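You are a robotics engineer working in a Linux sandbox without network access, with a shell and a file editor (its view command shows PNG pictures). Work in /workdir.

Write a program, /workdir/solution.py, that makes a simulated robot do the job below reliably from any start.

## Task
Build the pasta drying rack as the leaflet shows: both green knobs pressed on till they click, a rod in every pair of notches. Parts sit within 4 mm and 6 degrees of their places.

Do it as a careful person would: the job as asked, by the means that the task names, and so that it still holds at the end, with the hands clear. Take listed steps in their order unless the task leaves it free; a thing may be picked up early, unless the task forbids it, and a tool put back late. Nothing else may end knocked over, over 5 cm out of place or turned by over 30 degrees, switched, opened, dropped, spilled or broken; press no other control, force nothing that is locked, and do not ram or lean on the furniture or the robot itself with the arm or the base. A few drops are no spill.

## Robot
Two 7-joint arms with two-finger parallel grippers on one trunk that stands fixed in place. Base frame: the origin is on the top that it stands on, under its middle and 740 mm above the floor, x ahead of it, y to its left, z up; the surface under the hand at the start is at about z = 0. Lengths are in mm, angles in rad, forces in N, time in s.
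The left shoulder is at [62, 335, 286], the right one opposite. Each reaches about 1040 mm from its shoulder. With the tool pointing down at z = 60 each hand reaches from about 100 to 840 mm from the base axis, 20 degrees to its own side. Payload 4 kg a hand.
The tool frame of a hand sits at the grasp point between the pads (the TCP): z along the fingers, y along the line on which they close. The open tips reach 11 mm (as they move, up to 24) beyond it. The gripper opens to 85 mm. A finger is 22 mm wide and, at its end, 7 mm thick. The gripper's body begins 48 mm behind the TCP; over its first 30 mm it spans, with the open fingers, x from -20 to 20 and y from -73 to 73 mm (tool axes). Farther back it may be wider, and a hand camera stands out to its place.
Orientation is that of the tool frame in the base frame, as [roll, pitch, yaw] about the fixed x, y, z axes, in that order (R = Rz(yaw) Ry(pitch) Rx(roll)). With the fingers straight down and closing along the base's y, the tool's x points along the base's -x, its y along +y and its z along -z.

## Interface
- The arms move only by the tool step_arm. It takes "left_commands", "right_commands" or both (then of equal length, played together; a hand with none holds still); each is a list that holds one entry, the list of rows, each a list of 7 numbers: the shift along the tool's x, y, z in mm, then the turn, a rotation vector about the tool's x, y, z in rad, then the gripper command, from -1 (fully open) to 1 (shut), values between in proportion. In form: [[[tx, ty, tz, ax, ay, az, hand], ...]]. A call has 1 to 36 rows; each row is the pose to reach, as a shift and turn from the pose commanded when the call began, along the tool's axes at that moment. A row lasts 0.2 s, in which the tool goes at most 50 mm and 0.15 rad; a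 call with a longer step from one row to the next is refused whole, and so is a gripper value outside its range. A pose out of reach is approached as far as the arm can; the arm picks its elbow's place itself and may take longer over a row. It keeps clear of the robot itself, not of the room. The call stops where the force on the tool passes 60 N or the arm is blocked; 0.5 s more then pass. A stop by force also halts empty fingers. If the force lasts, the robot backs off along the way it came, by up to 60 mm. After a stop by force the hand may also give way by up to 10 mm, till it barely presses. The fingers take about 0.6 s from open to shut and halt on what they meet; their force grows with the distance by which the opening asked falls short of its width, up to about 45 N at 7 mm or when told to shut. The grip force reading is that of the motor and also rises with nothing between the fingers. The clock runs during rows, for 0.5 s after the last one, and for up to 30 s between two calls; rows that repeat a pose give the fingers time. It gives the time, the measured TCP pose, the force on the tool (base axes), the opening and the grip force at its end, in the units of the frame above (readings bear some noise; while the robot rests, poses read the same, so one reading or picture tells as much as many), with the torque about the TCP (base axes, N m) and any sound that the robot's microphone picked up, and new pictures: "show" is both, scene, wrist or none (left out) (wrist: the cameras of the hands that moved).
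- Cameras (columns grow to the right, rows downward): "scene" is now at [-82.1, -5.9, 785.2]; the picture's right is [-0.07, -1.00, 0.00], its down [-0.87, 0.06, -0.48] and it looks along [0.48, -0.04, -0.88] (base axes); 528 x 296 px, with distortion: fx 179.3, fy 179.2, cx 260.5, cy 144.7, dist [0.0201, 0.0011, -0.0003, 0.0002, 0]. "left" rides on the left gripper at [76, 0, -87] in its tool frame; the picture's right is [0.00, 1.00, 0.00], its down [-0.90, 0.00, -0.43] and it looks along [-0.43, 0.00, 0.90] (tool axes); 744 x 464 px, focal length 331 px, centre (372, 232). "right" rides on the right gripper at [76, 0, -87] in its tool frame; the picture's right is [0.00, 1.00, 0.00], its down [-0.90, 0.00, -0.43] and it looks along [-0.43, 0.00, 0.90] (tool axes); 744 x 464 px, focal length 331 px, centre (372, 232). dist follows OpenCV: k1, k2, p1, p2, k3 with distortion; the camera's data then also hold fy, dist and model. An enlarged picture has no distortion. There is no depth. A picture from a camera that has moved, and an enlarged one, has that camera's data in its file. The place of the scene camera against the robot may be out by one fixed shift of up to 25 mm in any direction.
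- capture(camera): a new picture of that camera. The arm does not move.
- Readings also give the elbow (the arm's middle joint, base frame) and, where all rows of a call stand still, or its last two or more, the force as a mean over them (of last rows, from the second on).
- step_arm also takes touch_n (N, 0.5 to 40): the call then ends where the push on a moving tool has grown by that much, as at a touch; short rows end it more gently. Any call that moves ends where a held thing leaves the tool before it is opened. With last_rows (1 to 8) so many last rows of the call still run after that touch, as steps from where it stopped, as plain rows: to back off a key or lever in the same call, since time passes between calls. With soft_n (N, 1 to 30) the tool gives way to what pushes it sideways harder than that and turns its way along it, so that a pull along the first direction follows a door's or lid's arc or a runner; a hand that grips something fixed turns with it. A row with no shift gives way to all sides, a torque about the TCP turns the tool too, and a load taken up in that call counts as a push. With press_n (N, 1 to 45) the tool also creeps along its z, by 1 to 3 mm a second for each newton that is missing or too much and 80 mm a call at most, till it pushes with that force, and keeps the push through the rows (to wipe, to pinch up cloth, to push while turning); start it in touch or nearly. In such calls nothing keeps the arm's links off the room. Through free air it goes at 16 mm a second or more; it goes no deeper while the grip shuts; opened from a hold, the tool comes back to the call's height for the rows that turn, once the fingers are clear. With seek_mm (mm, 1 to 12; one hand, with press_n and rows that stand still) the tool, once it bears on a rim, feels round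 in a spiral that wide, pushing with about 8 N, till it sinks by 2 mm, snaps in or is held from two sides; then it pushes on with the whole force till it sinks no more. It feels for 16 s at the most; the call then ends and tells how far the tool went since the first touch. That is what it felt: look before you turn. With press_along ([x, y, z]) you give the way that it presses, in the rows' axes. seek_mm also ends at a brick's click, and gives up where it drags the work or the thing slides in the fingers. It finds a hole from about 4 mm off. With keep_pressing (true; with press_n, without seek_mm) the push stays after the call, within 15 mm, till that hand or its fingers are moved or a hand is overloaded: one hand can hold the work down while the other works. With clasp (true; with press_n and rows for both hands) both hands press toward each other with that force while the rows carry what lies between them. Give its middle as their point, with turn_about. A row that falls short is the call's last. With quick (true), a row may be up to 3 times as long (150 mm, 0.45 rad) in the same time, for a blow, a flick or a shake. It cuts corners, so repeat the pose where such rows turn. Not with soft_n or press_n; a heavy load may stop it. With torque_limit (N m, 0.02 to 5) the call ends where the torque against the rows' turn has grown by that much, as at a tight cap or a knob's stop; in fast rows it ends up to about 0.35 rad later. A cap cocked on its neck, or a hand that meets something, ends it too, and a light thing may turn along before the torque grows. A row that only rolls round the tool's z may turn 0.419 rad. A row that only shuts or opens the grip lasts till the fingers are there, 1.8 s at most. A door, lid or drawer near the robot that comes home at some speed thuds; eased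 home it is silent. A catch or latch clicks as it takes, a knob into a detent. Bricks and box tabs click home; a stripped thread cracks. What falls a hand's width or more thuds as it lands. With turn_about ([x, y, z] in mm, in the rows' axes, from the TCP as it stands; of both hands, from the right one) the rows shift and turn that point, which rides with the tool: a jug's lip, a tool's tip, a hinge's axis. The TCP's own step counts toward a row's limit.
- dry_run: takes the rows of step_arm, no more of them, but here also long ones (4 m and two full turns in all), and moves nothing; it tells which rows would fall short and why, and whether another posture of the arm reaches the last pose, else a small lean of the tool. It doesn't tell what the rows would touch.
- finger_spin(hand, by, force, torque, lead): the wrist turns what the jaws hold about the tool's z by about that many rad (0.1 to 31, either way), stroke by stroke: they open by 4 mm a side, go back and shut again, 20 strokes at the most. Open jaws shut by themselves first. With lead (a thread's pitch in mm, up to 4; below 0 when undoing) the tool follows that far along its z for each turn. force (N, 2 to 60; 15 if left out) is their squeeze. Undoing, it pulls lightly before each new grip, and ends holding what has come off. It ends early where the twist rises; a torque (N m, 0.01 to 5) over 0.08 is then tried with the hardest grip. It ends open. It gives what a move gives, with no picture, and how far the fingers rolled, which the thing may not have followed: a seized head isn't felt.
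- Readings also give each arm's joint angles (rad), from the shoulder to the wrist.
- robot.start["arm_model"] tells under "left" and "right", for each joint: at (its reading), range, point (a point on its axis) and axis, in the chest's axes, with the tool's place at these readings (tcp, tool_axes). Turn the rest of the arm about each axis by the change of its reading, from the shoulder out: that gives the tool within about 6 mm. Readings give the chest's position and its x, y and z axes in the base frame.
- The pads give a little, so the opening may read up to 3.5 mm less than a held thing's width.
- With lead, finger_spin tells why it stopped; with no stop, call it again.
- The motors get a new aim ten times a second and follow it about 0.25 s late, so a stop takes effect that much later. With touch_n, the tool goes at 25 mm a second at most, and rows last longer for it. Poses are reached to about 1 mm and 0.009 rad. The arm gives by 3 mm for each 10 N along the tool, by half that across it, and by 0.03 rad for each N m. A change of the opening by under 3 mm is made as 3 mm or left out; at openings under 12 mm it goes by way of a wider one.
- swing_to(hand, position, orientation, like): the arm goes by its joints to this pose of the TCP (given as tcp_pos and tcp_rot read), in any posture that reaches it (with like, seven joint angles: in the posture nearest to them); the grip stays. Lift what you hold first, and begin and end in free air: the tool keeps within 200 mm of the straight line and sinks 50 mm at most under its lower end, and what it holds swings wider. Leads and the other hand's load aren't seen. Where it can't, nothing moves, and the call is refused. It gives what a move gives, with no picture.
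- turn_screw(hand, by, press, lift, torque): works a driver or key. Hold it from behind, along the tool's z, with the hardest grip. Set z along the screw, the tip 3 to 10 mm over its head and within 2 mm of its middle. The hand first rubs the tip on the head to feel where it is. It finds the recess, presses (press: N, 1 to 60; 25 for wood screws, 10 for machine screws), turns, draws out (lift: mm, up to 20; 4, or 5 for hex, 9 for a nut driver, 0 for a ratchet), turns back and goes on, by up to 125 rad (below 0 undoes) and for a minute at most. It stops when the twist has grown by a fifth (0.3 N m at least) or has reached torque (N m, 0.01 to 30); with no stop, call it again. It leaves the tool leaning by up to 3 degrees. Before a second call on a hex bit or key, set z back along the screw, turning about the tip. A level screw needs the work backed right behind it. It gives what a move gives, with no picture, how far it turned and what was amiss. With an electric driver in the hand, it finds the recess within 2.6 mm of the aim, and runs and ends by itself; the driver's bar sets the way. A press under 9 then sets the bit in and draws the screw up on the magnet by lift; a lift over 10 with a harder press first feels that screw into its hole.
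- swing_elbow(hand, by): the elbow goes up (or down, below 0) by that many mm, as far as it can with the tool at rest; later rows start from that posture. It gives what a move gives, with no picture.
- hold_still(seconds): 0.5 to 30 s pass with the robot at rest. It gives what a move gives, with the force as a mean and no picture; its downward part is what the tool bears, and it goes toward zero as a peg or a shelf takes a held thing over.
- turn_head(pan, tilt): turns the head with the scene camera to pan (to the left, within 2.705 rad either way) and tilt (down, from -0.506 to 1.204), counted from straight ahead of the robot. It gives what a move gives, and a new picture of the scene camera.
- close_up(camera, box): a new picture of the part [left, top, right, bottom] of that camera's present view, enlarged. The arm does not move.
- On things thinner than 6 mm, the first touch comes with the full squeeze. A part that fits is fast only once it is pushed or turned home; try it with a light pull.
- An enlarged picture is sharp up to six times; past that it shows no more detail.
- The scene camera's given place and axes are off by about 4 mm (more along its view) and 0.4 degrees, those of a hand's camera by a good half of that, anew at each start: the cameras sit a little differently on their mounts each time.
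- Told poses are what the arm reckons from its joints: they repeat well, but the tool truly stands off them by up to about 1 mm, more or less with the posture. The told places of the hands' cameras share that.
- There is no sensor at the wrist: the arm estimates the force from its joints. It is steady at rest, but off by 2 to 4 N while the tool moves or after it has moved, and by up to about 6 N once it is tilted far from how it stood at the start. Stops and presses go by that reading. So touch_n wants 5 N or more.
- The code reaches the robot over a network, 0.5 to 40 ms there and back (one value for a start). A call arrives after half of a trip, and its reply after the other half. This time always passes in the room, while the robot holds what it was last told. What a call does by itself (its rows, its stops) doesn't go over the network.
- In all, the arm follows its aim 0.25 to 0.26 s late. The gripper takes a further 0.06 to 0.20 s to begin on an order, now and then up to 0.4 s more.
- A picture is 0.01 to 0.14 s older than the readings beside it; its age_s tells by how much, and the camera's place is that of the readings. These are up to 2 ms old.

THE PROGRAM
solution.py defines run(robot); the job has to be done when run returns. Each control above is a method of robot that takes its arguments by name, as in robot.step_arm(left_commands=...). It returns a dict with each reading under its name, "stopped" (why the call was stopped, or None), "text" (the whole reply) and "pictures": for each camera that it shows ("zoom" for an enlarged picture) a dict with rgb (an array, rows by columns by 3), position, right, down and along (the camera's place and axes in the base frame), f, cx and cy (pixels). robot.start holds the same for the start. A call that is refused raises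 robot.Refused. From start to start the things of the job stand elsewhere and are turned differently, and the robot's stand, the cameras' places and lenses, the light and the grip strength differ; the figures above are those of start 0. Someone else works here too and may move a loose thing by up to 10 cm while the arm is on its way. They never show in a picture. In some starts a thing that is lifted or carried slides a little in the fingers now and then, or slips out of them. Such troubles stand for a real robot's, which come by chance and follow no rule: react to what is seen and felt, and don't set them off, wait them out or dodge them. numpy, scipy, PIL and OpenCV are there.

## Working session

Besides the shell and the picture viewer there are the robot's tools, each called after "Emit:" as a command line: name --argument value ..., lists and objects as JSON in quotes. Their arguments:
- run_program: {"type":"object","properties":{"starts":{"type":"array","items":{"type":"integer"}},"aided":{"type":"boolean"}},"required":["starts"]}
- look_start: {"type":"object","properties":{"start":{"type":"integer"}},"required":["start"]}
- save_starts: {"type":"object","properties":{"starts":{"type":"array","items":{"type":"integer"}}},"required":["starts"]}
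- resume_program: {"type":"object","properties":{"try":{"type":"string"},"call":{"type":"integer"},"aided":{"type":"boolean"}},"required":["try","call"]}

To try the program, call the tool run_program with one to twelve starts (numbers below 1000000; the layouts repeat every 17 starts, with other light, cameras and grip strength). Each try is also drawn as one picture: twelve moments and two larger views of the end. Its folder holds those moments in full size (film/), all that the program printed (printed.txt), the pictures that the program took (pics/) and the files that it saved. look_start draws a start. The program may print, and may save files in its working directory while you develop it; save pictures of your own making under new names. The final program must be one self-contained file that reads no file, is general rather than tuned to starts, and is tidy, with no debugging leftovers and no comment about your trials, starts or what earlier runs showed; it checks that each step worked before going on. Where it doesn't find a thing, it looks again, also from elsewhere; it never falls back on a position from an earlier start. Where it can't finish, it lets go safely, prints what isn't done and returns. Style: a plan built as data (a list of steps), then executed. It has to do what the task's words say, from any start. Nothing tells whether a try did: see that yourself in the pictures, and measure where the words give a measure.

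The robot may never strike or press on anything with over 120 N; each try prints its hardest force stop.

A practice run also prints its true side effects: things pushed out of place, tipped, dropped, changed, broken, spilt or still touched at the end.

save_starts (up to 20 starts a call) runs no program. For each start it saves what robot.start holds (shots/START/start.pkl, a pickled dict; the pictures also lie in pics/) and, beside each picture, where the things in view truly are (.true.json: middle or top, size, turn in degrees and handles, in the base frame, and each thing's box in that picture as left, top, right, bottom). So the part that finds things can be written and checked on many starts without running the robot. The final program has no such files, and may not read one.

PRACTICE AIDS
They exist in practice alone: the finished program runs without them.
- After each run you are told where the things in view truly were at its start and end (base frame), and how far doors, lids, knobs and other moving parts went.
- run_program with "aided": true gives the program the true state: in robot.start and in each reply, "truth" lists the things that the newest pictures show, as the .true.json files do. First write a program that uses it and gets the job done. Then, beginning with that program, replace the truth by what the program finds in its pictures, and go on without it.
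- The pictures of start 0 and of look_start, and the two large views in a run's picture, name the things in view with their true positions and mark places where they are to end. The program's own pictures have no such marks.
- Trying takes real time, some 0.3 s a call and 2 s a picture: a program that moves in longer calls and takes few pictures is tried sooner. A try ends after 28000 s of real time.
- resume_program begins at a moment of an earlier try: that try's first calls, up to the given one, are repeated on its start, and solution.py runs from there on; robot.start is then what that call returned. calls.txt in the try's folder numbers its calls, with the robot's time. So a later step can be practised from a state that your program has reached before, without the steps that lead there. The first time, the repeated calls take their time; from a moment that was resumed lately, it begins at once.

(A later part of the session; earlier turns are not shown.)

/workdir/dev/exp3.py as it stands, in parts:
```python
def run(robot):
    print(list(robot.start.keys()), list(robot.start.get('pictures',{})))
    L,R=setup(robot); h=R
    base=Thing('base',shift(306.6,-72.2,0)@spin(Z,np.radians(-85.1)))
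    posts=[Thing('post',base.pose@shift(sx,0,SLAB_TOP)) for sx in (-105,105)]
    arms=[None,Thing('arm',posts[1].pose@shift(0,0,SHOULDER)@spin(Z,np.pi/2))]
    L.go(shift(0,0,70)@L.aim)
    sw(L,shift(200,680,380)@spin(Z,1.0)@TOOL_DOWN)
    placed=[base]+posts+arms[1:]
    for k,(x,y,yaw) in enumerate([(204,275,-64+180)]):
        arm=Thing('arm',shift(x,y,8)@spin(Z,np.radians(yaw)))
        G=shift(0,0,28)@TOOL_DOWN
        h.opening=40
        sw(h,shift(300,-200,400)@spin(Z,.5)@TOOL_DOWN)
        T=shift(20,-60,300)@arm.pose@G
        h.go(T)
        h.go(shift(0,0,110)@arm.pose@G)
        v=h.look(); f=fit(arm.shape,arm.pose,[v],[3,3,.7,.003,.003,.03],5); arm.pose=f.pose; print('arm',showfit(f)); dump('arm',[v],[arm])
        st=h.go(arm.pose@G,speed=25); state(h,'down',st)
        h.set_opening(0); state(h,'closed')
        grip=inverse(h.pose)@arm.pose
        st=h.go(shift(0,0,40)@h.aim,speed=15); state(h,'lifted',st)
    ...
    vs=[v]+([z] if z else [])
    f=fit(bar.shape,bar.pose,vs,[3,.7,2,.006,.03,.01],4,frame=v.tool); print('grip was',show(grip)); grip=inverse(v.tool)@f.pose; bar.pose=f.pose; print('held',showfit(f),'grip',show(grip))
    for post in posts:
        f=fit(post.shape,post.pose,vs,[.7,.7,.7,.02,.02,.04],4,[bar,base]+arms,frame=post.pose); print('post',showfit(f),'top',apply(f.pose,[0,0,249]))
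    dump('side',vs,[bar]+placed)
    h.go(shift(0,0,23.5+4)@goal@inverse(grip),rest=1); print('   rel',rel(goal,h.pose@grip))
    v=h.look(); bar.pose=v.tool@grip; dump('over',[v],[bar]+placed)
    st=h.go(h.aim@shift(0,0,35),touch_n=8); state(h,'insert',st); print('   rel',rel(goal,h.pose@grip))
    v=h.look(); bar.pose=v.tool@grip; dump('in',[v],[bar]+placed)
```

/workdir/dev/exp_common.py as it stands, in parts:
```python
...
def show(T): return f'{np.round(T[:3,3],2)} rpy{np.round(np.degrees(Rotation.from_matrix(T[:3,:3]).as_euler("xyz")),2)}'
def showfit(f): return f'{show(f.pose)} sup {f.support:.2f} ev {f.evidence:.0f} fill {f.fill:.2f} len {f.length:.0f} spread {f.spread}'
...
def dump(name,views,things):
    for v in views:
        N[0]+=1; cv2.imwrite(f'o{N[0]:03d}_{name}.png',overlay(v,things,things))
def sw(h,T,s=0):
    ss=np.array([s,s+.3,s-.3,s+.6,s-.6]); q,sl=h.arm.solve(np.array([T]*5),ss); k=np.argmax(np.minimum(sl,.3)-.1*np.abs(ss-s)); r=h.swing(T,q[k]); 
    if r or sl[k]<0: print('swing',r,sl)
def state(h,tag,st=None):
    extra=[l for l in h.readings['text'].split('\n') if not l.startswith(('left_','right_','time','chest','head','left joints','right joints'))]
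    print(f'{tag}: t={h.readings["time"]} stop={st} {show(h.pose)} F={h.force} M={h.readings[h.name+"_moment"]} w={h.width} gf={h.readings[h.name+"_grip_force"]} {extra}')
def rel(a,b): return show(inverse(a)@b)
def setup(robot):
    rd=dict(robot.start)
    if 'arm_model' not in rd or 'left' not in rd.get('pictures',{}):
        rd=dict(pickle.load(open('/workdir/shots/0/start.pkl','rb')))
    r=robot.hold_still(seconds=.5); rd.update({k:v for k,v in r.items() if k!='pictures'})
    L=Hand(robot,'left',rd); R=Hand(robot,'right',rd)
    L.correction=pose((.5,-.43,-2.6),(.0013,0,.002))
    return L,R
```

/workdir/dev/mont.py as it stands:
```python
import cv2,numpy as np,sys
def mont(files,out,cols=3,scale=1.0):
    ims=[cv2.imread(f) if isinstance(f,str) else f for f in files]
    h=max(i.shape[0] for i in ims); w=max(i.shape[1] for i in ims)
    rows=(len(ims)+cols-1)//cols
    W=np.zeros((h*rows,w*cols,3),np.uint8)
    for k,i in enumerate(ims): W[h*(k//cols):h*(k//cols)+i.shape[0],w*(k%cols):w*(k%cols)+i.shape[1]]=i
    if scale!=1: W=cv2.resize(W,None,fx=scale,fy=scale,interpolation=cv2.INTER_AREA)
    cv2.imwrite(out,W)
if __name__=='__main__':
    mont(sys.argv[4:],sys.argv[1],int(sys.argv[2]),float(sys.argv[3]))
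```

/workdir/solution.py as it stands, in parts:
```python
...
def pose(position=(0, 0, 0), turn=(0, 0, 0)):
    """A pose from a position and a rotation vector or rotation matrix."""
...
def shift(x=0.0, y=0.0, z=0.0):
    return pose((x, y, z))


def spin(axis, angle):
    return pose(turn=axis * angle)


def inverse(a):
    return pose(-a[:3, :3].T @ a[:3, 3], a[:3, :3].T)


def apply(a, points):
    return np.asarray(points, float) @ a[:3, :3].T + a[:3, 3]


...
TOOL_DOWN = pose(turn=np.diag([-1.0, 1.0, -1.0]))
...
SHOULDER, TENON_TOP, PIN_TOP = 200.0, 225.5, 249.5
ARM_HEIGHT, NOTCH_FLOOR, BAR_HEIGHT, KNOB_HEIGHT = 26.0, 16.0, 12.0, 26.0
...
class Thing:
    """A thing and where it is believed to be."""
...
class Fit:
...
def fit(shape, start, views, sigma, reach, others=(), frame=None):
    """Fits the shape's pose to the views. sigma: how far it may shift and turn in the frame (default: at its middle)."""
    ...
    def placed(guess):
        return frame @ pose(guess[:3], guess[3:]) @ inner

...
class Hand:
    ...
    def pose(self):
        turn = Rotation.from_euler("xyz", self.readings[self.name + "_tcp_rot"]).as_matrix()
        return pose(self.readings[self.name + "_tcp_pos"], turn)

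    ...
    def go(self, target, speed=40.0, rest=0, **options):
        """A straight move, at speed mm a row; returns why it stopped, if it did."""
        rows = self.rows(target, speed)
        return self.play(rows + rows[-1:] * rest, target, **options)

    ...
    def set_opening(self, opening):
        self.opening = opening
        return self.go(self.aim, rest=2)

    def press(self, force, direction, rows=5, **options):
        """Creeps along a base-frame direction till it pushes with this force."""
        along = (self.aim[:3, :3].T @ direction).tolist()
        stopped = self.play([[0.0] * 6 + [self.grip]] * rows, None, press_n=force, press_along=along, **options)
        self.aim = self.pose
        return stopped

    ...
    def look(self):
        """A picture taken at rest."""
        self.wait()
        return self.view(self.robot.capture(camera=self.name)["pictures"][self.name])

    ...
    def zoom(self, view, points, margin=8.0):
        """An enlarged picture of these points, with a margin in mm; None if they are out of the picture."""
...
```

Emit:
resume_program --try "007_start0" --call 74

```text
start 0: the program crashed; ended at 104 s after 1 calls; force stops 0; side effects: none; picture: runs/008_start0/film.png
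truly, at the start (base frame, mm): marble rack base middle [307.0, -72.0, 26.0], turned -85.0 degrees; rack post middle [436.0, 384.0, 133.0], turned -85.0 degrees; notched arm middle [204.0, 275.0, 21.0], turned -154.0 degrees; rack post middle [443.0, 310.0, 133.0], turned -85.0 degrees; notched arm middle [290.0, 276.0, 21.0], turned 5.0 degrees; tie bar middle [347.0, 281.0, 14.0], turned -85.0 degrees; drying rod middle [235.0, -394.0, 26.0], turned 180.0 degrees; drying rod middle [275.0, -394.0, 26.0], turned 180.0 degrees; drying rod middle [315.0, -394.0, 26.0], turned 180.0 degrees; drying rod middle [355.0, -394.0, 26.0], turned 180.0 degrees; drying rod middle [395.0, -394.0, 26.0], turned 180.0 degrees; drying rod middle [435.0, -394.0, 26.0], turned 180.0 degrees; green knob middle [467.0, 38.0, 13.0], turned 34.0 degrees; green knob middle [498.0, 186.0, 21.0], turned 74.0 degrees; drying rack leaflet middle [631.0, -83.0, 133.0], turned -90.0 degrees; rod board middle [359.0, -394.0, 13.0], turned -90.0 degrees
truly, at the end (base frame, mm): marble rack base middle [307.0, -72.0, 26.0], turned -85.0 degrees; rack post middle [316.0, -177.0, 147.0], turned -85.0 degrees; notched arm middle [204.0, 275.0, 21.0], turned -154.0 degrees; rack post middle [298.0, 33.0, 147.0], turned -85.0 degrees; notched arm middle [315.0, -177.0, 235.0], turned -84.0 degrees; tie bar middle [347.0, 281.0, 14.0], turned -85.0 degrees; drying rod middle [235.0, -394.0, 26.0], turned 180.0 degrees; drying rod middle [275.0, -394.0, 26.0], turned 180.0 degrees; drying rod middle [315.0, -394.0, 26.0], turned 180.0 degrees; drying rod middle [355.0, -394.0, 26.0], turned 180.0 degrees; drying rod middle [395.0, -394.0, 26.0], turned 180.0 degrees; drying rod middle [435.0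, -394.0, 26.0], turned 180.0 degrees; green knob middle [467.0, 38.0, 13.0], turned 34.0 degrees; green knob middle [498.0, 186.0, 21.0], turned 74.0 degrees; rod board middle [359.0, -394.0, 13.0], turned -90.0 degrees; drying rack leaflet middle [631.0, -83.0, 133.0], turned -90.0 degrees
['stopped', 'text', 'time', 'left_tcp_pos', 'left_tcp_rot', 'left_force', 'left_moment', 'left_width', 'left_grip_force', 'left_joint angles', 'left_elbow', 'right_tcp_pos', 'right_tcp_rot', 'right_force', 'right_moment', 'right_width', 'right_grip_force', 'right_joint angles', 'right_elbow', 'chest position', 'chest axes', 'head pan, tilt', 'taken', 'pictures', 'arm_model'] ['left']
Traceback (most recent call last):
  File "solution.py", line 768, in run
    L,R=setup(robot); h=R
        ~~~~~^^^^^^^
  File "solution.py", line 763, in setup
    L=Hand(robot,'left',rd); R=Hand(robot,'right',rd)
                               ~~~~^^^^^^^^^^^^^^^^^^
  File "solution.py", line 645, in __init__
    self.table = table_tint(readings["pictures"][name]["rgb"])
                            ~~~~~~~~~~~~~~~~~~~~^^^^^^
KeyError: 'right'
```

```bash
cd /workdir; sed -i "s/if 'arm_model' not in rd or 'left' not in rd.get('pictures',{}):/if len(rd.get('pictures',{}))<3:/" dev/exp_common.py; cat src/[a-f]_*.py dev/exp_common.py dev/exp3.py > solution.py
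```

```text
(no output)
```

Emit:
resume_program --try "007_start0" --call 74

```text
start 0: the program ran to its end; ended at 177 s after 44 calls; force stops 0; side effects: dr tie is still touched; picture: runs/009_start0/film.png
truly, at the start (base frame, mm): marble rack base middle [307.0, -72.0, 26.0], turned -85.0 degrees; rack post middle [436.0, 384.0, 133.0], turned -85.0 degrees; notched arm middle [204.0, 275.0, 21.0], turned -154.0 degrees; rack post middle [443.0, 310.0, 133.0], turned -85.0 degrees; notched arm middle [290.0, 276.0, 21.0], turned 5.0 degrees; tie bar middle [347.0, 281.0, 14.0], turned -85.0 degrees; drying rod middle [235.0, -394.0, 26.0], turned 180.0 degrees; drying rod middle [275.0, -394.0, 26.0], turned 180.0 degrees; drying rod middle [315.0, -394.0, 26.0], turned 180.0 degrees; drying rod middle [355.0, -394.0, 26.0], turned 180.0 degrees; drying rod middle [395.0, -394.0, 26.0], turned 180.0 degrees; drying rod middle [435.0, -394.0, 26.0], turned 180.0 degrees; green knob middle [467.0, 38.0, 13.0], turned 34.0 degrees; green knob middle [498.0, 186.0, 21.0], turned 74.0 degrees; drying rack leaflet middle [631.0, -83.0, 133.0], turned -90.0 degrees; rod board middle [359.0, -394.0, 13.0], turned -90.0 degrees
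truly, at the end (base frame, mm): marble rack base middle [307.0, -72.0, 26.0], turned -85.0 degrees; rack post middle [315.0, -177.0, 147.0], turned -85.0 degrees; notched arm middle [204.0, 275.0, 21.0], turned -154.0 degrees; rack post middle [297.0, 33.0, 147.0], turned -85.0 degrees; notched arm middle [315.0, -177.0, 235.0], turned -84.0 degrees; tie bar middle [306.0, -73.0, 254.0], turned -85.0 degrees; drying rod middle [235.0, -394.0, 26.0], turned 180.0 degrees; drying rod middle [275.0, -394.0, 26.0], turned 180.0 degrees; drying rod middle [315.0, -394.0, 26.0], turned 180.0 degrees; drying rod middle [355.0, -394.0, 26.0], turned 180.0 degrees; drying rod middle [395.0, -394.0, 26.0], turned 180.0 degrees; drying rod middle [435.0, -394.0, 26.0], turned 180.0 degrees; green knob middle [467.0, 38.0, 13.0], turned 34.0 degrees; green knob middle [498.0, 186.0, 21.0], turned 74.0 degrees; drying rack leaflet middle [631.0, -83.0, 133.0], turned -90.0 degrees; rod board middle [359.0, -394.0, 13.0], turned -90.0 degrees
9.68    0.25  175.72]
post [296.94  32.13  22.21] rpy[  0.11  -0.25 -85.02] sup 0.98 ev 379 fill 0.80 len 255 spread [0.291 0.467 0.628 0.002 0.001 0.009] top [296.406  33.078 247.209]
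   rel [-1.2   0.31 53.05] rpy[ 0.06 -0.12 -0.3 ]
before: t=144.2 stop=None [253.8  38.9 446.5] rpy[-179.74   -0.11 -179.68] F=[0.  0.7 1.8] M=[-0.16, 0.05, 0.01] w=0.0 gf=30.8 []
insert: t=147.1 stop=None [253.8  38.4 386.5] rpy[-179.62   -0.17 -179.68] F=[0.8 0.5 0.9] M=[-0.2, 0.17, 0.16] w=0.0 gf=30.2 []
   rel [-1.44 -0.51 -6.98] rpy[-0.05 -0.06 -0.3 ]
opened: t=148.6 stop=None [253.8  38.4 386.5] rpy[-179.56   -0.17 -179.22] F=[0.5 0.9 0.8] M=[-0.23, 0.16, 0.09] w=40.0 gf=0.0 []
placed [297.94  34.46 222.22] rpy[-0.06  0.22  3.88] sup 0.29 ev -425 fill 0.16 len 825 spread [0.773 0.178 1.869 0.01  0.012 0.005] rel [1.59 1.35 0.01] rpy[-0.06  0.22 -1.02]
bar [347.45 281.34   7.72] rpy[ -0.     0.05 -84.89] sup 1.00 ev 542 fill 0.98 len 487 spread [0.113 0.053 0.297 0.003 0.002 0.001]
down: t=163.2 stop=None [344.5 310.8  33.1] rpy[-179.97   -0.11   94.88] F=[-0.2  1.6  1.3] M=[-0.36, -0.15, 0.07] w=36.0 gf=0.1 []
closed: t=164.7 stop=None [344.4 310.7  34.2] rpy[179.97  -0.11  95.28] F=[-0.6  0.1  0. ] M=[-0.01, -0.18, -0.12] w=22.1 gf=44.9 []
lifted: t=165.8 stop=None [344.5 311.3  73.7] rpy[179.97  -0.11  95.28] F=[ 0.8  1.7 -3.1] M=[-0.25, -0.23, -0.07] w=22.1 gf=44.4 []
grip was [-29.57   0.32  26.43] rpy[ 179.97    0.07 -179.83]
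held [334.21 -70.55 283.53] rpy[  0.04   0.31 -85.14] sup 0.99 ev 411 fill 1.00 len 357 spread [0.082 0.098 0.327 0.006 0.005 0.001] grip [-30.14   0.18  26.65] rpy[ 179.97   -0.14 -179.81]
post [297.26  33.34  21.74] rpy[ -0.07   0.21 -85.11] sup 0.97 ev 84 fill 0.41 len 90 spread [0.279 0.544 0.603 0.002 0.001 0.005] top [297.621  32.461 270.736]
post [ 315.57 -176.82   22.  ] rpy[  0.    0.  -85.1] sup 0.00 ev 0 fill 0.00 len 0 spread [0.7  0.7  0.7  0.02 0.02 0.04] top [ 315.569 -176.816  271.   ]
   rel [ 0.42  0.15 27.55] rpy[-0.06  0.14 -0.09]
insert: t=176.2 stop=stopped in row 1 (left hand): the force on the tool changed by as much as was asked; the commanded pose now lies on the row's line, as far along as the tool got [304.  -42.9 273.6] rpy[179.91   0.17  95.  ] F=[-1.   2.8  0.5] M=[-0.43, -0.12, -0.07] w=22.1 gf=44.9 ["stopped in row 1 (left hand): the force on the tool changed by as much as was asked; the commanded pose now lies on the row's line, as far along as the tool got"]
   rel [ 0.8   0.18 -0.96] rpy[ 0.06 -0.03 -0.09]
```

```bash
cd /workdir; cut -c1-300 runs/009_start0/printed.txt | head -14;  python3 dev/mont.py pics/m.png 2 1 runs/009_start0/o00[5-9]*.png; ls runs/009_start0; cat runs/009_start0/calls.txt | tail -46 | tr '\n' ';'
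```

```text
['stopped', 'text', 'time', 'left_tcp_pos', 'left_tcp_rot', 'left_force', 'left_moment', 'left_width', 'left_grip_force', 'left_joint angles', 'left_elbow', 'right_tcp_pos', 'right_tcp_rot', 'right_force', 'right_moment', 'right_width', 'right_grip_force', 'right_joint angles', 'right_elbow', 'chest
arm [203.7  273.68   9.54] rpy[ -0.11  -0.13 115.96] sup 0.97 ev 1232 fill 0.98 len 845 spread [0.193 0.078 0.453 0.003 0.003 0.001]
down: t=134.0 stop=None [212.6 233.1 180.5] rpy[-179.68    0.29  -68.18] F=[ 0.9  0.3 -2.3] M=[0.06, 0.16, -0.08] w=40.4 gf=0.2 ['right hand out of reach, approached as far as the arm can: row 4 (row 4: joint 6, 7 at its end (1 is at the shoulder); short by 25.0 mm and 0.017 rad)']
closed: t=135.5 stop=None [212.6 233.1 180.5] rpy[-179.68    0.29  -68.18] F=[ 1.   0.2 -2.1] M=[0.07, 0.16, -0.06] w=0.0 gf=30.4 []
lifted: t=136.6 stop=None [211.8 231.2 206.1] rpy[-179.68    0.29  -68.75] F=[0.9 0.8 1.3] M=[-0.14, 0.12, -0.04] w=0.0 gf=30.0 ['right hand out of reach, approached as far as the arm can: row 3 (row 3: joint 6, 7 at its end (1 is at the shoulder); short by 14.0 mm and 0.0 rad)']
grip was [-40.12  -5.86 171.2 ] rpy[-179.77   -0.13  175.86]
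held [295.08  65.28 283.76] rpy[ 0.12 -0.45  5.24] sup 0.22 ev -453 fill 0.14 len 649 spread [2.316 0.554 1.639 0.004 0.015 0.005] grip [-41.75  -5.16 171.19] rpy[-179.68    0.25  175.72]
post [296.94  32.13  22.21] rpy[  0.11  -0.25 -85.02] sup 0.98 ev 379 fill 0.80 len 255 spread [0.291 0.467 0.628 0.002 0.001 0.009] top [296.406  33.078 247.209]
   rel [-1.2   0.31 53.05] rpy[ 0.06 -0.12 -0.3 ]
before: t=144.2 stop=None [253.8  38.9 446.5] rpy[-179.74   -0.11 -179.68] F=[0.  0.7 1.8] M=[-0.16, 0.05, 0.01] w=0.0 gf=30.8 []
insert: t=147.1 stop=None [253.8  38.4 386.5] rpy[-179.62   -0.17 -179.68] F=[0.8 0.5 0.9] M=[-0.2, 0.17, 0.16] w=0.0 gf=30.2 []
   rel [-1.44 -0.51 -6.98] rpy[-0.05 -0.06 -0.3 ]
opened: t=148.6 stop=None [253.8  38.4 386.5] rpy[-179.56   -0.17 -179.22] F=[0.5 0.9 0.8] M=[-0.23, 0.16, 0.09] w=40.0 gf=0.0 []
placed [297.94  34.46 222.22] rpy[-0.06  0.22  3.88] sup 0.29 ev -425 fill 0.16 len 825 spread [0.773 0.178 1.869 0.01  0.012 0.005] rel [1.59 1.35 0.01] rpy[-0.06  0.22 -1.02]
calls.txt
film
film.png
o001_arm.png
o002_side.png
o003_side.png
o004_placed.png
o005_bar.png
o006_side.png
o007_side.png
o008_over.png
o009_in.png
pics
printed.txt
solution.py
73 102.9 s hold_still;74 103.0 s capture;75 104.0 s hold_still;76 104.9 s step_arm;77 119.1 s swing_to;78 127.2 s swing_to;79 130.4 s step_arm;80 131.6 s step_arm;81 132.6 s hold_still;82 132.6 s capture;83 134.0 s step_arm;84 135.5 s step_arm;85 136.6 s step_arm;86 137.3 s step_arm;87 141.3 s step_arm;88 142.0 s step_arm;89 143.0 s hold_still;90 143.0 s capture;91 143.0 s close_up;92 144.2 s step_arm;93 147.1 s step_arm;94 148.6 s step_arm;95 149.5 s step_arm;96 150.5 s hold_still;97 150.5 s capture;98 152.0 s step_arm;99 155.6 s step_arm;100 159.3 s swing_to;101 160.4 s step_arm;102 161.4 s hold_still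;103 161.4 s capture;104 163.2 s step_arm;105 164.7 s step_arm;106 165.8 s step_arm;107 167.8 s step_arm;108 170.2 s step_arm;109 170.9 s step_arm;110 171.9 s hold_still;111 171.9 s capture;112 171.9 s close_up;113 173.0 s step_arm;114 174.1 s hold_still;115 174.1 s capture;116 176.2 s step_arm;117 177.3 s hold_still;118 177.3 s capture;
```

View /workdir/runs/009_start0/film.png

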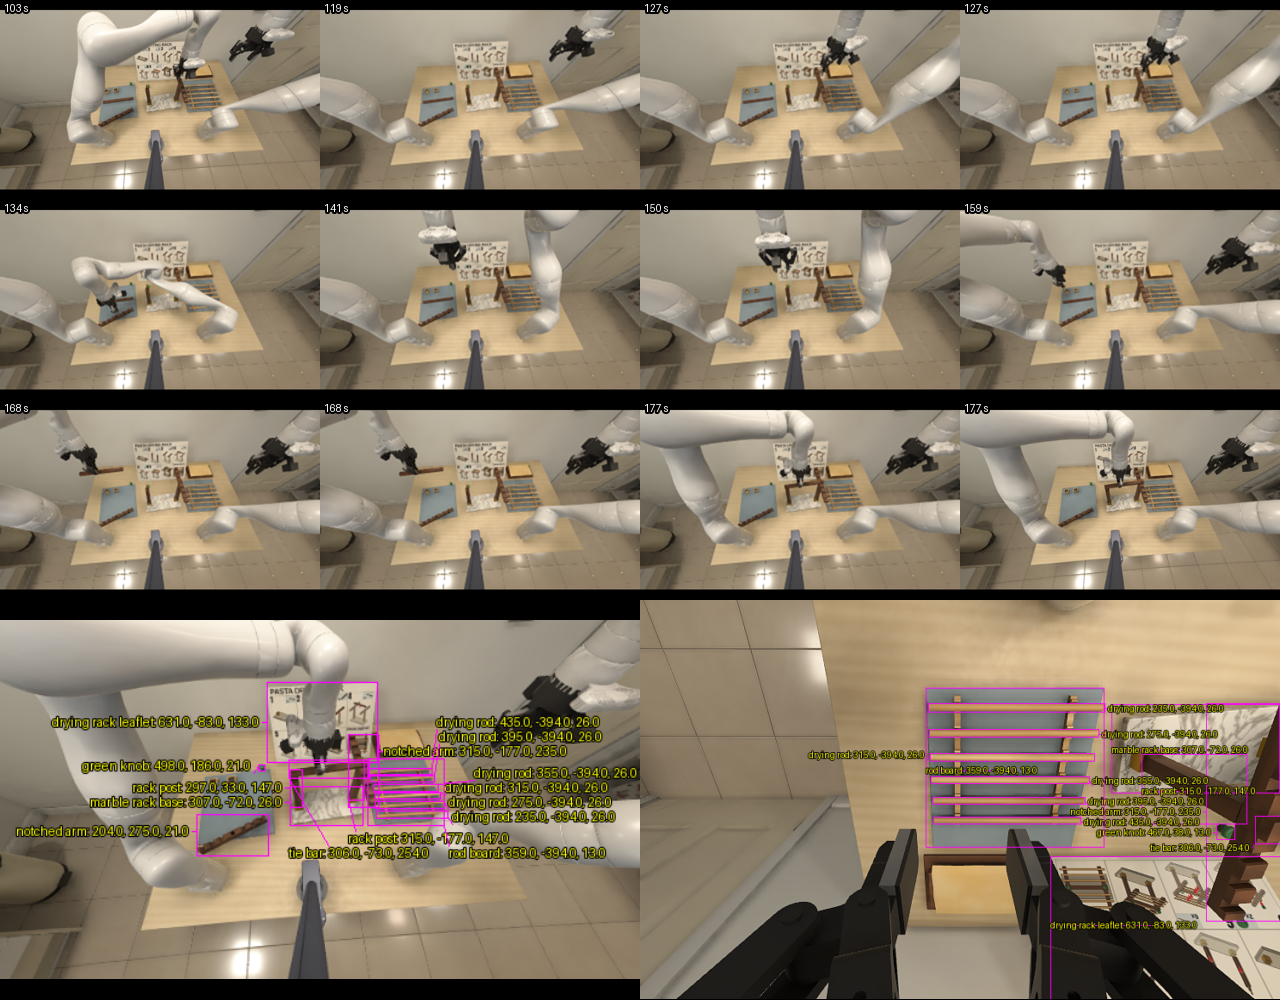

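View /workdir/pics/m.png

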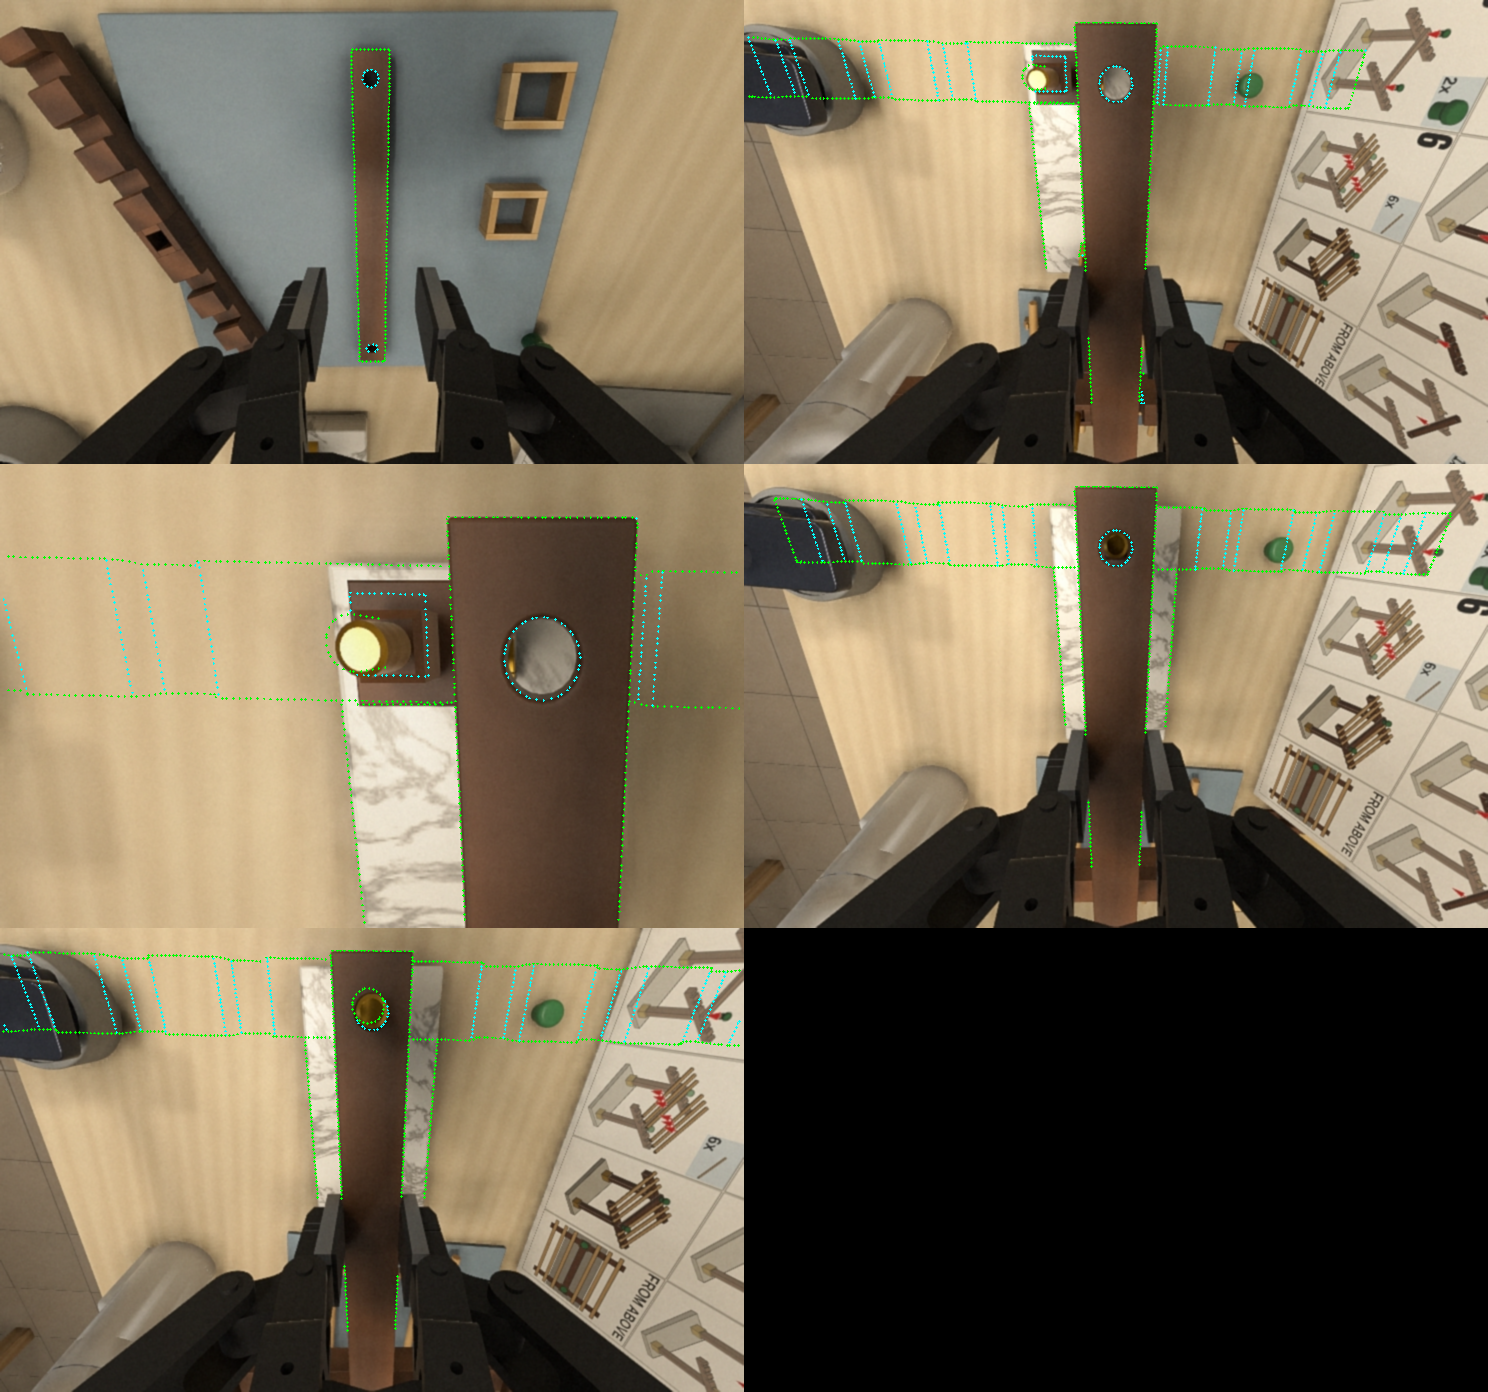

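```bash
cd /workdir; python3 - <<'E'
s=open('dev/exp3.py').read()
s=s.replace("""    L.go(shift(0,0,70)@L.aim)
    sw(L,shift(200,680,380)@spin(Z,1.0)@TOOL_DOWN)
""","").replace("-64+180","-64").replace("sw(h,shift(300,-200,400)@spin(Z,.5)@TOOL_DOWN)","sw(h,shift(300,-200,400)@spin(Z,-.5)@TOOL_DOWN)")
s=s.replace("""    v=h.look(); bar.pose=v.tool@grip; dump('in',[v],[bar]+placed)
""","""    h.set_opening(36); h.go(shift(0,0,70)@h.aim); bar.pose=goal; placed.append(bar)
    for k,(x,y,z) in enumerate([(498,186,8),(467,38,0)]):
        knob=Thing('knob',shift(x,y,z)@spin(Z,0.0))
        G=shift(0,0,24+8)@TOOL_DOWN
        h.opening=44
        h.go(shift(0,0,320)@knob.pose@G); h.go(shift(0,0,70)@knob.pose@G)
        v=h.look(); z=h.zoom(v,knob.middle,25); f=fit(knob.shape,knob.pose,[v,z],[3,3,.5,.003,.003,.001],5); knob.pose=f.pose; print('knob',showfit(f)); dump('knob',[z],[knob])
        st=h.go(knob.pose@G,speed=25); state(h,'down',st)
        h.set_opening(0); state(h,'closed')
        grip=inverse(h.pose)@knob.pose
        st=h.go(shift(0,0,40)@h.aim,speed=15); h.go(shift(0,0,280)@h.aim)
        post=posts[k]
        goal=pose(apply(post.pose,[0,0,SHOULDER+ARM_HEIGHT+BAR_HEIGHT]),knob.pose[:3,:3])
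        h.go(shift(0,0,11.5+40)@goal@inverse(grip)); h.go(shift(0,0,11.5+16)@goal@inverse(grip))
        v=h.look(); knob.pose=v.tool@grip; z=h.zoom(v,apply(post.pose,[[0,0,240],[0,0,290]]),20)
        f=fit(knob.shape,knob.pose,[v,z],[3,.7,2,.006,.05,.001],4,frame=v.tool); print('grip was',show(grip)); grip=inverse(v.tool)@f.pose; knob.pose=f.pose; print('held',showfit(f),'grip',show(grip))
        f=fit(post.shape,post.pose,[v,z],[.7,.7,.7,.02,.02,.04],4,[knob,bar,base]+arms,frame=post.pose); print('post',showfit(f),'top',apply(f.pose,[0,0,249]))
        dump('side',[z],placed+[knob])
        h.go(shift(0,0,11.5+4)@goal@inverse(grip),rest=1); print('   rel',rel(goal,h.pose@grip))
        st=h.go(h.aim@shift(0,0,20),touch_n=6); state(h,'insert',st); print('   rel',rel(goal,h.pose@grip))
        for F in ([6,10,14,18,22,28,35] if k==0 else [30]):
            st=h.press(F,-Z,rows=7); state(h,f'press{F}',st); print('   rel',rel(goal,h.pose@grip))
        v=h.look(); knob.pose=v.tool@grip; z=h.zoom(v,knob.middle,25)
        f=fit(knob.shape,knob.pose,[v,z],[3,.7,4,.006,.05,.001],6,frame=v.tool); print('held',showfit(f),rel(goal,f.pose)); knob.pose=f.pose; dump('pressed',[z],placed+[knob])
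        h.set_opening(44); state(h,'opened'); h.go(shift(0,0,50)@h.aim)
        v=h.look(); z=h.zoom(v,knob.middle,25); f=fit(knob.shape,goal,[v,z],[1,1,4,.006,.006,.001],6); print('placed',showfit(f),rel(goal,f.pose)); knob.pose=f.pose; placed.append(knob); dump('placed',[z],placed)
""")
open('dev/exp4.py','w').write(s)
E
cat src/[a-f]_*.py dev/exp_common.py dev/exp4.py > solution.py
```

```text
(no output)
```

Emit:
resume_program --try "009_start0" --call 77

```text
start 0: the program crashed; ended at 227 s after 86 calls; force stops 2, the hardest at 84 N; side effects: none; picture: runs/010_start0/film.png
truly, at the start (base frame, mm): marble rack base middle [307.0, -72.0, 26.0], turned -85.0 degrees; rack post middle [436.0, 384.0, 133.0], turned -85.0 degrees; notched arm middle [204.0, 275.0, 21.0], turned -154.0 degrees; rack post middle [443.0, 310.0, 133.0], turned -85.0 degrees; notched arm middle [290.0, 276.0, 21.0], turned 5.0 degrees; tie bar middle [347.0, 281.0, 14.0], turned -85.0 degrees; drying rod middle [235.0, -394.0, 26.0], turned 180.0 degrees; drying rod middle [275.0, -394.0, 26.0], turned 180.0 degrees; drying rod middle [315.0, -394.0, 26.0], turned 180.0 degrees; drying rod middle [355.0, -394.0, 26.0], turned 180.0 degrees; drying rod middle [395.0, -394.0, 26.0], turned 180.0 degrees; drying rod middle [435.0, -394.0, 26.0], turned 180.0 degrees; green knob middle [467.0, 38.0, 13.0], turned 34.0 degrees; green knob middle [498.0, 186.0, 21.0], turned 74.0 degrees; drying rack leaflet middle [631.0, -83.0, 133.0], turned -90.0 degrees; rod board middle [359.0, -394.0, 13.0], turned -90.0 degrees
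truly, at the end (base frame, mm): marble rack base middle [307.0, -72.0, 26.0], turned -85.0 degrees; rack post middle [316.0, -177.0, 147.0], turned -85.0 degrees; notched arm middle [297.0, 32.0, 235.0], turned -85.0 degrees; notched arm middle [315.0, -177.0, 235.0], turned -85.0 degrees; tie bar middle [306.0, -72.0, 254.0], turned -85.0 degrees; drying rod middle [235.0, -394.0, 26.0], turned 180.0 degrees; drying rod middle [275.0, -394.0, 26.0], turned 180.0 degrees; drying rod middle [315.0, -394.0, 26.0], turned 180.0 degrees; drying rod middle [355.0, -394.0, 26.0], turned 180.0 degrees; drying rod middle [395.0, -394.0, 26.0], turned 180.0 degrees; drying rod middle [435.0, -394.0, 26.0], turned 180.0 degrees; green knob middle [467.0, 38.0, 13.0], turned 34.0 degrees; green knob middle [256.0, 36.0, 258.0], turned 118.0 degrees; drying rack leaflet middle [631.0, -83.0, 133.0], turned -90.0 degrees; rod board middle [359.0, -394.0, 13.0], turned -90.0 degrees; post board middle [340.0, 280.0, 13.0], turned -85.0 degrees
1 293.4] rpy[-179.22   -1.43 -179.97] F=[-1.9  0.8 28.6] M=[-0.07, 0.23, -0.23] w=24.0 gf=44.7 []
   rel [ 0.71 -0.56  1.6 ] rpy[-0.66 -0.43 -0.14]
press35: t=207.7 stop=None [293.7  33.  284.9] rpy[-179.51   -1.83  179.97] F=[-6.4  1.4 19.8] M=[-0.04, -0.03, -0.35] w=24.4 gf=45.0 []
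   rel [-2.33 -0.51 -6.89] rpy[-0.38 -0.02 -0.22]
held [292.29  33.18 255.93] rpy[-0.24 -5.67 -0.04] sup 0.76 ev 96 fill 0.49 len 125 spread [0.13  0.067 0.204 0.004 0.011 0.001] [-3.56 -0.36 -5.46] rpy[-0.22 -5.49 -0.04]
opened: t=211.6 stop=None [291.3  32.5 285. ] rpy[-179.51   -2.01  179.79] F=[0.6 1.4 0.7] M=[-0.27, 0.01, -0.19] w=44.4 gf=0.2 []
placed [295.9   34.48 259.99] rpy[-0.   -0.18 -0.  ] sup 0.34 ev -39 fill 0.00 len 173 spread [0.425 0.128 0.8   0.006 0.006 0.001] [ 0.07  0.93 -1.41] rpy[ 0.02 -0.   -0.  ]
knob [467.31  39.38   0.  ] rpy[-0. -0.  0.] sup 0.42 ev -26 fill 0.00 len 172 spread [0.211 0.165 0.485 0.003 0.003 0.001]
down: t=220.6 stop=stopped in row 4 (left hand): the force on the tool passed its limit at 84 N (the readings are from after the stop); the commanded pose is now the measured one [486.1  44.8 136.5] rpy[-179.22   -8.82 -179.39] F=[1.8 1.6 6. ] M=[-0.25, 0.65, -0.11] w=44.4 gf=0.0 ['stops so far: 2, the hardest at 84 N', 'stopped in row 4 (left hand): the force on the tool passed its limit at 84 N (the readings are from after the stop); the commanded pose is now the measured one']
closed: t=222.1 stop=None [486.3  44.6 137.6] rpy[-179.11   -8.59 -179.39] F=[2.1 0.9 4.9] M=[-0.03, 0.56, 0.03] w=0.0 gf=35.7 ['stops so far: 2, the hardest at 84 N']
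Traceback (most recent call last):
  File "solution.py", line 842, in run
    f=fit(knob.shape,knob.pose,[v,z],[3,.7,2,.006,.05,.001],4,frame=v.tool); print('grip was',show(grip)); grip=inverse(v.tool)@f.pose; knob.pose=f.pose; print('held',showfit(f),'grip',show(grip))
  File "solution.py", line 592, in fit
    tracks = [match(t, width) for view in views for t in trace(view, shape, placed(values), others)]
                                                         ~~~~~^^^^^^^^^^^^^^^^^^^^^^^^^^^^^^^^^^^^^
  File "solution.py", line 464, in trace
    to_camera = inverse(view.camera) @ place
                        ^^^^^^^^^^^
AttributeError: 'NoneType' object has no attribute 'camera'
```

```bash
cd /workdir; cut -c1-260 runs/010_start0/printed.txt | sed -n 2,62p; ls runs/010_start0;  cat runs/010_start0/calls.txt | tail -62 | tr '\n' ';'; python3 dev/mont.py pics/m.png 2 1 runs/010_start0/o009*.png runs/010_start0/o01[0-3]*.png
```

```text
arm [203.49 277.11  10.52] rpy[ -0.02  -0.16 -64.01] sup 1.00 ev 899 fill 1.00 len 478 spread [0.092 0.053 0.248 0.003 0.002 0.001]
down: t=130.8 stop=None [203.6 277.6  38.5] rpy[-179.98    0.23  116.02] F=[ 0.5 -0.3  1.9] M=[-0.01, 0.04, 0.01] w=40.4 gf=0.1 []
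closed: t=132.1 stop=None [203.7 277.6  38.5] rpy[-179.98    0.23  116.02] F=[ 1.3 -0.8  2.2] M=[0.11, 0.17, 0.04] w=22.1 gf=44.7 []
lifted: t=133.2 stop=None [203.6 277.4  78.8] rpy[-179.98    0.11  116.02] F=[ 1.6  0.2 -0.2] M=[-0.04, 0.19, -0.14] w=22.1 gf=44.6 []
grip was [-0.24 -0.39 27.98] rpy[-180.     -0.07 -179.97]
held [294.06  65.88 284.19] rpy[-0.23 -0.21  4.57] sup 0.91 ev 600 fill 0.98 len 294 spread [0.029 0.03  0.072 0.003 0.002 0.001] grip [-0.1   1.   27.52] rpy[ 179.74    0.05 -179.84]
post [296.13  32.65  23.4 ] rpy[  0.05  -0.22 -85.03] sup 0.98 ev 516 fill 0.86 len 299 spread [0.235 0.349 0.376 0.002 0.001 0.006] top [295.848  33.499 248.399]
   rel [-0.31  0.04 52.78] rpy[-0.    0.23 -0.04]
before: t=141.0 stop=None [295.7  32.3 303.7] rpy[ 179.74   -0.29 -174.98] F=[ 0.7 -0.4 -0.7] M=[-0.01, 0.19, 0.07] w=22.1 gf=45.0 []
insert: t=143.9 stop=stopped in row 2 (right hand): the force on the tool changed by as much as was asked; the commanded pose now lies on the row's line, as far along as the tool got [296.   32.3 252.8] rpy[ 179.74   -0.23 -174.98] F=[-0.7 -1.3  3. ] M=[0.09, 
   rel [0.01 0.01 1.88] rpy[-0.    0.18 -0.04]
opened: t=145.2 stop=None [295.9  32.4 252.8] rpy[ 179.74   -0.23 -174.98] F=[-0.6 -1.2  2.7] M=[0.09, -0.09, 0.0] w=40.4 gf=0.1 []
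placed [295.5   33.43 225.24] rpy[-0.3  -0.02  4.93] sup 1.00 ev 846 fill 0.91 len 459 spread [0.064 0.084 0.205 0.007 0.002 0.001] rel [-0.37  0.06  1.84] rpy[-0.3  -0.02  0.03]
bar [346.99 281.05   7.71] rpy[  0.     0.03 -84.87] sup 1.00 ev 546 fill 0.98 len 488 spread [0.106 0.052 0.296 0.003 0.002 0.001]
down: t=159.6 stop=None [344.4 310.9  33.3] rpy[179.98   0.17  94.82] F=[1.  0.9 2.8] M=[0.04, 0.25, 0.05] w=36.0 gf=0.0 []
closed: t=161.1 stop=None [344.2 310.7  34.3] rpy[179.98   0.23  95.28] F=[1.2 0.8 1.9] M=[-0.23, 0.22, 0.1] w=22.1 gf=45.0 []
lifted: t=162.2 stop=None [344.2 311.1  74.4] rpy[179.91   0.11  95.28] F=[ 1.   0.  -1.8] M=[0.05, -0.13, -0.24] w=22.1 gf=44.8 []
grip was [-29.67   0.04  26.71] rpy[ 179.98   -0.26 -179.85]
held [334.5  -70.47 283.73] rpy[ -0.05   0.3  -85.1 ] sup 1.00 ev 420 fill 1.00 len 360 spread [0.084 0.099 0.323 0.006 0.005 0.001] grip [-30.09   0.18  26.76] rpy[ 179.94   -0.51 -179.84]
post [296.17  32.61  23.49] rpy[ -0.42   0.08 -85.04] sup 0.97 ev 42 fill 0.20 len 44 spread [0.654 0.692 0.601 0.003 0.003 0.04 ] top [298.04   32.416 272.483]
post [ 315.57 -176.82   22.  ] rpy[  0.    0.  -85.1] sup 0.00 ev 0 fill 0.00 len 0 spread [0.7  0.7  0.7  0.02 0.02 0.04] top [ 315.569 -176.816  271.   ]
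   rel [-0.21  0.05 27.59] rpy[-0.03  0.22 -0.07]
insert: t=172.5 stop=stopped in row 1 (left hand): the force on the tool changed by as much as was asked; the commanded pose now lies on the row's line, as far along as the tool got [303.8 -42.6 274.1] rpy[179.97   0.29  95.  ] F=[-0.8  2.   1.4] M=[-0.47, -0.
   rel [ 0.49 -0.01 -0.51] rpy[-0.03  0.22 -0.07]
knob [498.52 186.41   6.84] rpy[-0.03 -0.18 -0.  ] sup 0.99 ev 166 fill 1.00 len 176 spread [0.13  0.033 0.267 0.003 0.003 0.001]
down: t=182.3 stop=None [498.3 186.3  37.8] rpy[-179.79    0.23 -179.79] F=[-0.4  1.4  1.2] M=[-0.25, -0.01, -0.07] w=43.6 gf=0.1 []
closed: t=183.8 stop=None [498.2 186.3  38. ] rpy[-179.79    0.23 -179.79] F=[-0.3  1.4  0.8] M=[-0.16, -0.04, -0.02] w=24.8 gf=45.2 []
grip was [-0.2   0.22 31.16] rpy[-179.82   -0.05 -179.79]
held [296.15  34.35 289.94] rpy[-0.08 -2.21  0.09] sup 1.00 ev 153 fill 0.75 len 132 spread [0.171 0.069 0.19  0.003 0.004 0.001] grip [-0.8   0.3  30.39] rpy[-179.91    2.03 -179.8 ]
post [296.15  32.62  23.3 ] rpy[ -0.18  -0.1  -84.93] sup 0.94 ev 21 fill 1.00 len 25 spread [0.682 0.693 0.651 0.004 0.003 0.04 ] top [296.904  33.122 272.303]
   rel [-0.23 -0.09 15.6 ] rpy[-0.32 -0.08  0.02]
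insert: t=194.3 stop=stopped in row 1 (left hand): the force on the tool changed by as much as was asked; the commanded pose now lies on the row's line, as far along as the tool got [296.4  33.3 301.1] rpy[-179.56   -1.78 -179.79] F=[-0.5  2.1  1.7] M=[-0.21, 
   rel [ 0.45 -0.18  9.3 ] rpy[-0.32 -0.08  0.02]
press6: t=196.2 stop=None [296.5  33.5 301. ] rpy[-179.62   -1.72 -179.79] F=[0.7 1.8 5.3] M=[-0.28, -0.01, -0.03] w=24.8 gf=44.5 []
   rel [0.58 0.05 9.2 ] rpy[-0.26 -0.14  0.01]
press10: t=198.1 stop=None [296.5  33.7 301. ] rpy[-179.51   -1.6  -179.79] F=[0.5 1.3 9.7] M=[-0.15, -0.1, 0.08] w=24.8 gf=44.5 []
   rel [0.64 0.19 9.2 ] rpy[-0.38 -0.25  0.02]
press14: t=200.0 stop=None [296.6  33.8 300.9] rpy[-179.51   -1.49 -179.79] F=[ 0.4  1.3 13.9] M=[-0.13, -0.12, 0.08] w=24.8 gf=45.0 []
   rel [0.8  0.29 9.1 ] rpy[-0.38 -0.37  0.02]
press18: t=201.9 stop=None [297.1  33.7 300.7] rpy[-179.39   -1.38 -179.91] F=[-0.2  1.1 17.9] M=[-0.22, -0.19, 0.01] w=24.8 gf=45.1 []
   rel [1.36 0.13 8.9 ] rpy[-0.49 -0.48 -0.09]
press22: t=203.8 stop=None [296.5  33.1 294.2] rpy[-179.28   -1.38 -179.91] F=[-0.6  1.1 20.7] M=[-0.13, 0.13, -0.27] w=24.4 gf=44.8 []
   rel [ 0.74 -0.53  2.4 ] rpy[-0.61 -0.48 -0.09]
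press28: t=205.8 stop=None [296.5  33.1 293.4] rpy[-179.22   -1.43 -179.97] F=[-1.9  0.8 28.6] M=[-0.07, 0.23, -0.23] w=24.0 gf=44.7 []
   rel [ 0.71 -0.56  1.6 ] rpy[-0.66 -0.43 -0.14]
press35: t=207.7 stop=None [293.7  33.  284.9] rpy[-179.51   -1.83  179.97] F=[-6.4  1.4 19.8] M=[-0.04, -0.03, -0.35] w=24.4 gf=45.0 []
   rel [-2.33 -0.51 -6.89] rpy[-0.38 -0.02 -0.22]
held [292.29  33.18 255.93] rpy[-0.24 -5.67 -0.04] sup 0.76 ev 96 fill 0.49 len 125 spread [0.13  0.067 0.204 0.004 0.011 0.001] [-3.56 -0.36 -5.46] rpy[-0.22 -5.49 -0.04]
opened: t=211.6 stop=None [291.3  32.5 285. ] rpy[-179.51   -2.01  179.79] F=[0.6 1.4 0.7] M=[-0.27, 0.01, -0.19] w=44.4 gf=0.2 []
placed [295.9   34.48 259.99] rpy[-0.   -0.18 -0.  ] sup 0.34 ev -39 fill 0.00 len 173 spread [0.425 0.128 0.8   0.006 0.006 0.001] [ 0.07  0.93 -1.41] rpy[ 0.02 -0.   -0.  ]
knob [467.31  39.38   0.  ] rpy[-0. -0.  0.] sup 0.42 ev -26 fill 0.00 len 172 spread [0.211 0.165 0.485 0.003 0.003 0.001]
down: t=220.6 stop=stopped in row 4 (left hand): the force on the tool passed its limit at 84 N (the readings are from after the stop); the commanded pose is now the measured one [486.1  44.8 136.5] rpy[-179.22   -8.82 -179.39] F=[1.8 1.6 6. ] M=[-0.25, 0.65, 
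closed: t=222.1 stop=None [486.3  44.6 137.6] rpy[-179.11   -8.59 -179.39] F=[2.1 0.9 4.9] M=[-0.03, 0.56, 0.03] w=0.0 gf=35.7 ['stops so far: 2, the hardest at 84 N']
Traceback (most recent call last):
  File "solution.py", line 842, in run
    f=fit(knob.shape,knob.pose,[v,z],[3,.7,2,.006,.05,.001],4,frame=v.tool); print('grip was',show(grip)); grip=inverse(v.tool)@f.pose; knob.pose=f.pose; print('held',showfit(f),'grip',show(grip))
  File "solution.py", line 592, in fit
calls.txt
film
film.png
o001_arm.png
o002_side.png
o003_side.png
o004_placed.png
o005_bar.png
o006_side.png
o007_side.png
o008_over.png
o009_knob.png
o010_side.png
o011_pressed.png
o012_placed.png
o013_knob.png
pics
printed.txt
solution.py
102 157.0 s step_arm;103 158.0 s hold_still;104 158.0 s capture;105 159.6 s step_arm;106 161.1 s step_arm;107 162.2 s step_arm;108 164.2 s step_arm;109 166.5 s step_arm;110 167.2 s step_arm;111 168.2 s hold_still;112 168.2 s capture;113 168.2 s close_up;114 169.3 s step_arm;115 170.4 s hold_still;116 170.4 s capture;117 172.5 s step_arm;118 173.8 s step_arm;119 174.9 s step_arm;120 178.0 s step_arm;121 180.1 s step_arm;122 181.1 s hold_still;123 181.1 s capture;124 181.1 s close_up;125 182.3 s step_arm;126 183.8 s step_arm;127 184.9 s step_arm;128 186.8 s step_arm;129 189.5 s step_arm;130 191.0 s step_arm;131 192.0 s hold_still;132 192.0 s capture;133 192.1 s close_up;134 193.1 s step_arm;135 194.3 s step_arm;136 196.2 s step_arm;137 198.1 s step_arm;138 200.0 s step_arm;139 201.9 s step_arm;140 203.8 s step_arm;141 205.8 s step_arm;142 207.7 s step_arm;143 208.7 s hold_still;144 208.7 s capture;145 208.8 s close_up;146 211.6 s step_arm;147 212.5 s step_arm;148 213.5 s hold_still;149 213.6 s capture;150 213.6 s close_up;151 215.2 s step_arm;152 217.9 s step_arm;153 218.9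 s hold_still;154 218.9 s capture;155 218.9 s close_up;156 220.6 s step_arm;157 222.1 s step_arm;158 223.2 s step_arm;159 224.7 s step_arm;160 225.4 s step_arm;161 226.2 s step_arm;162 227.2 s hold_still;163 227.2 s capture;
```

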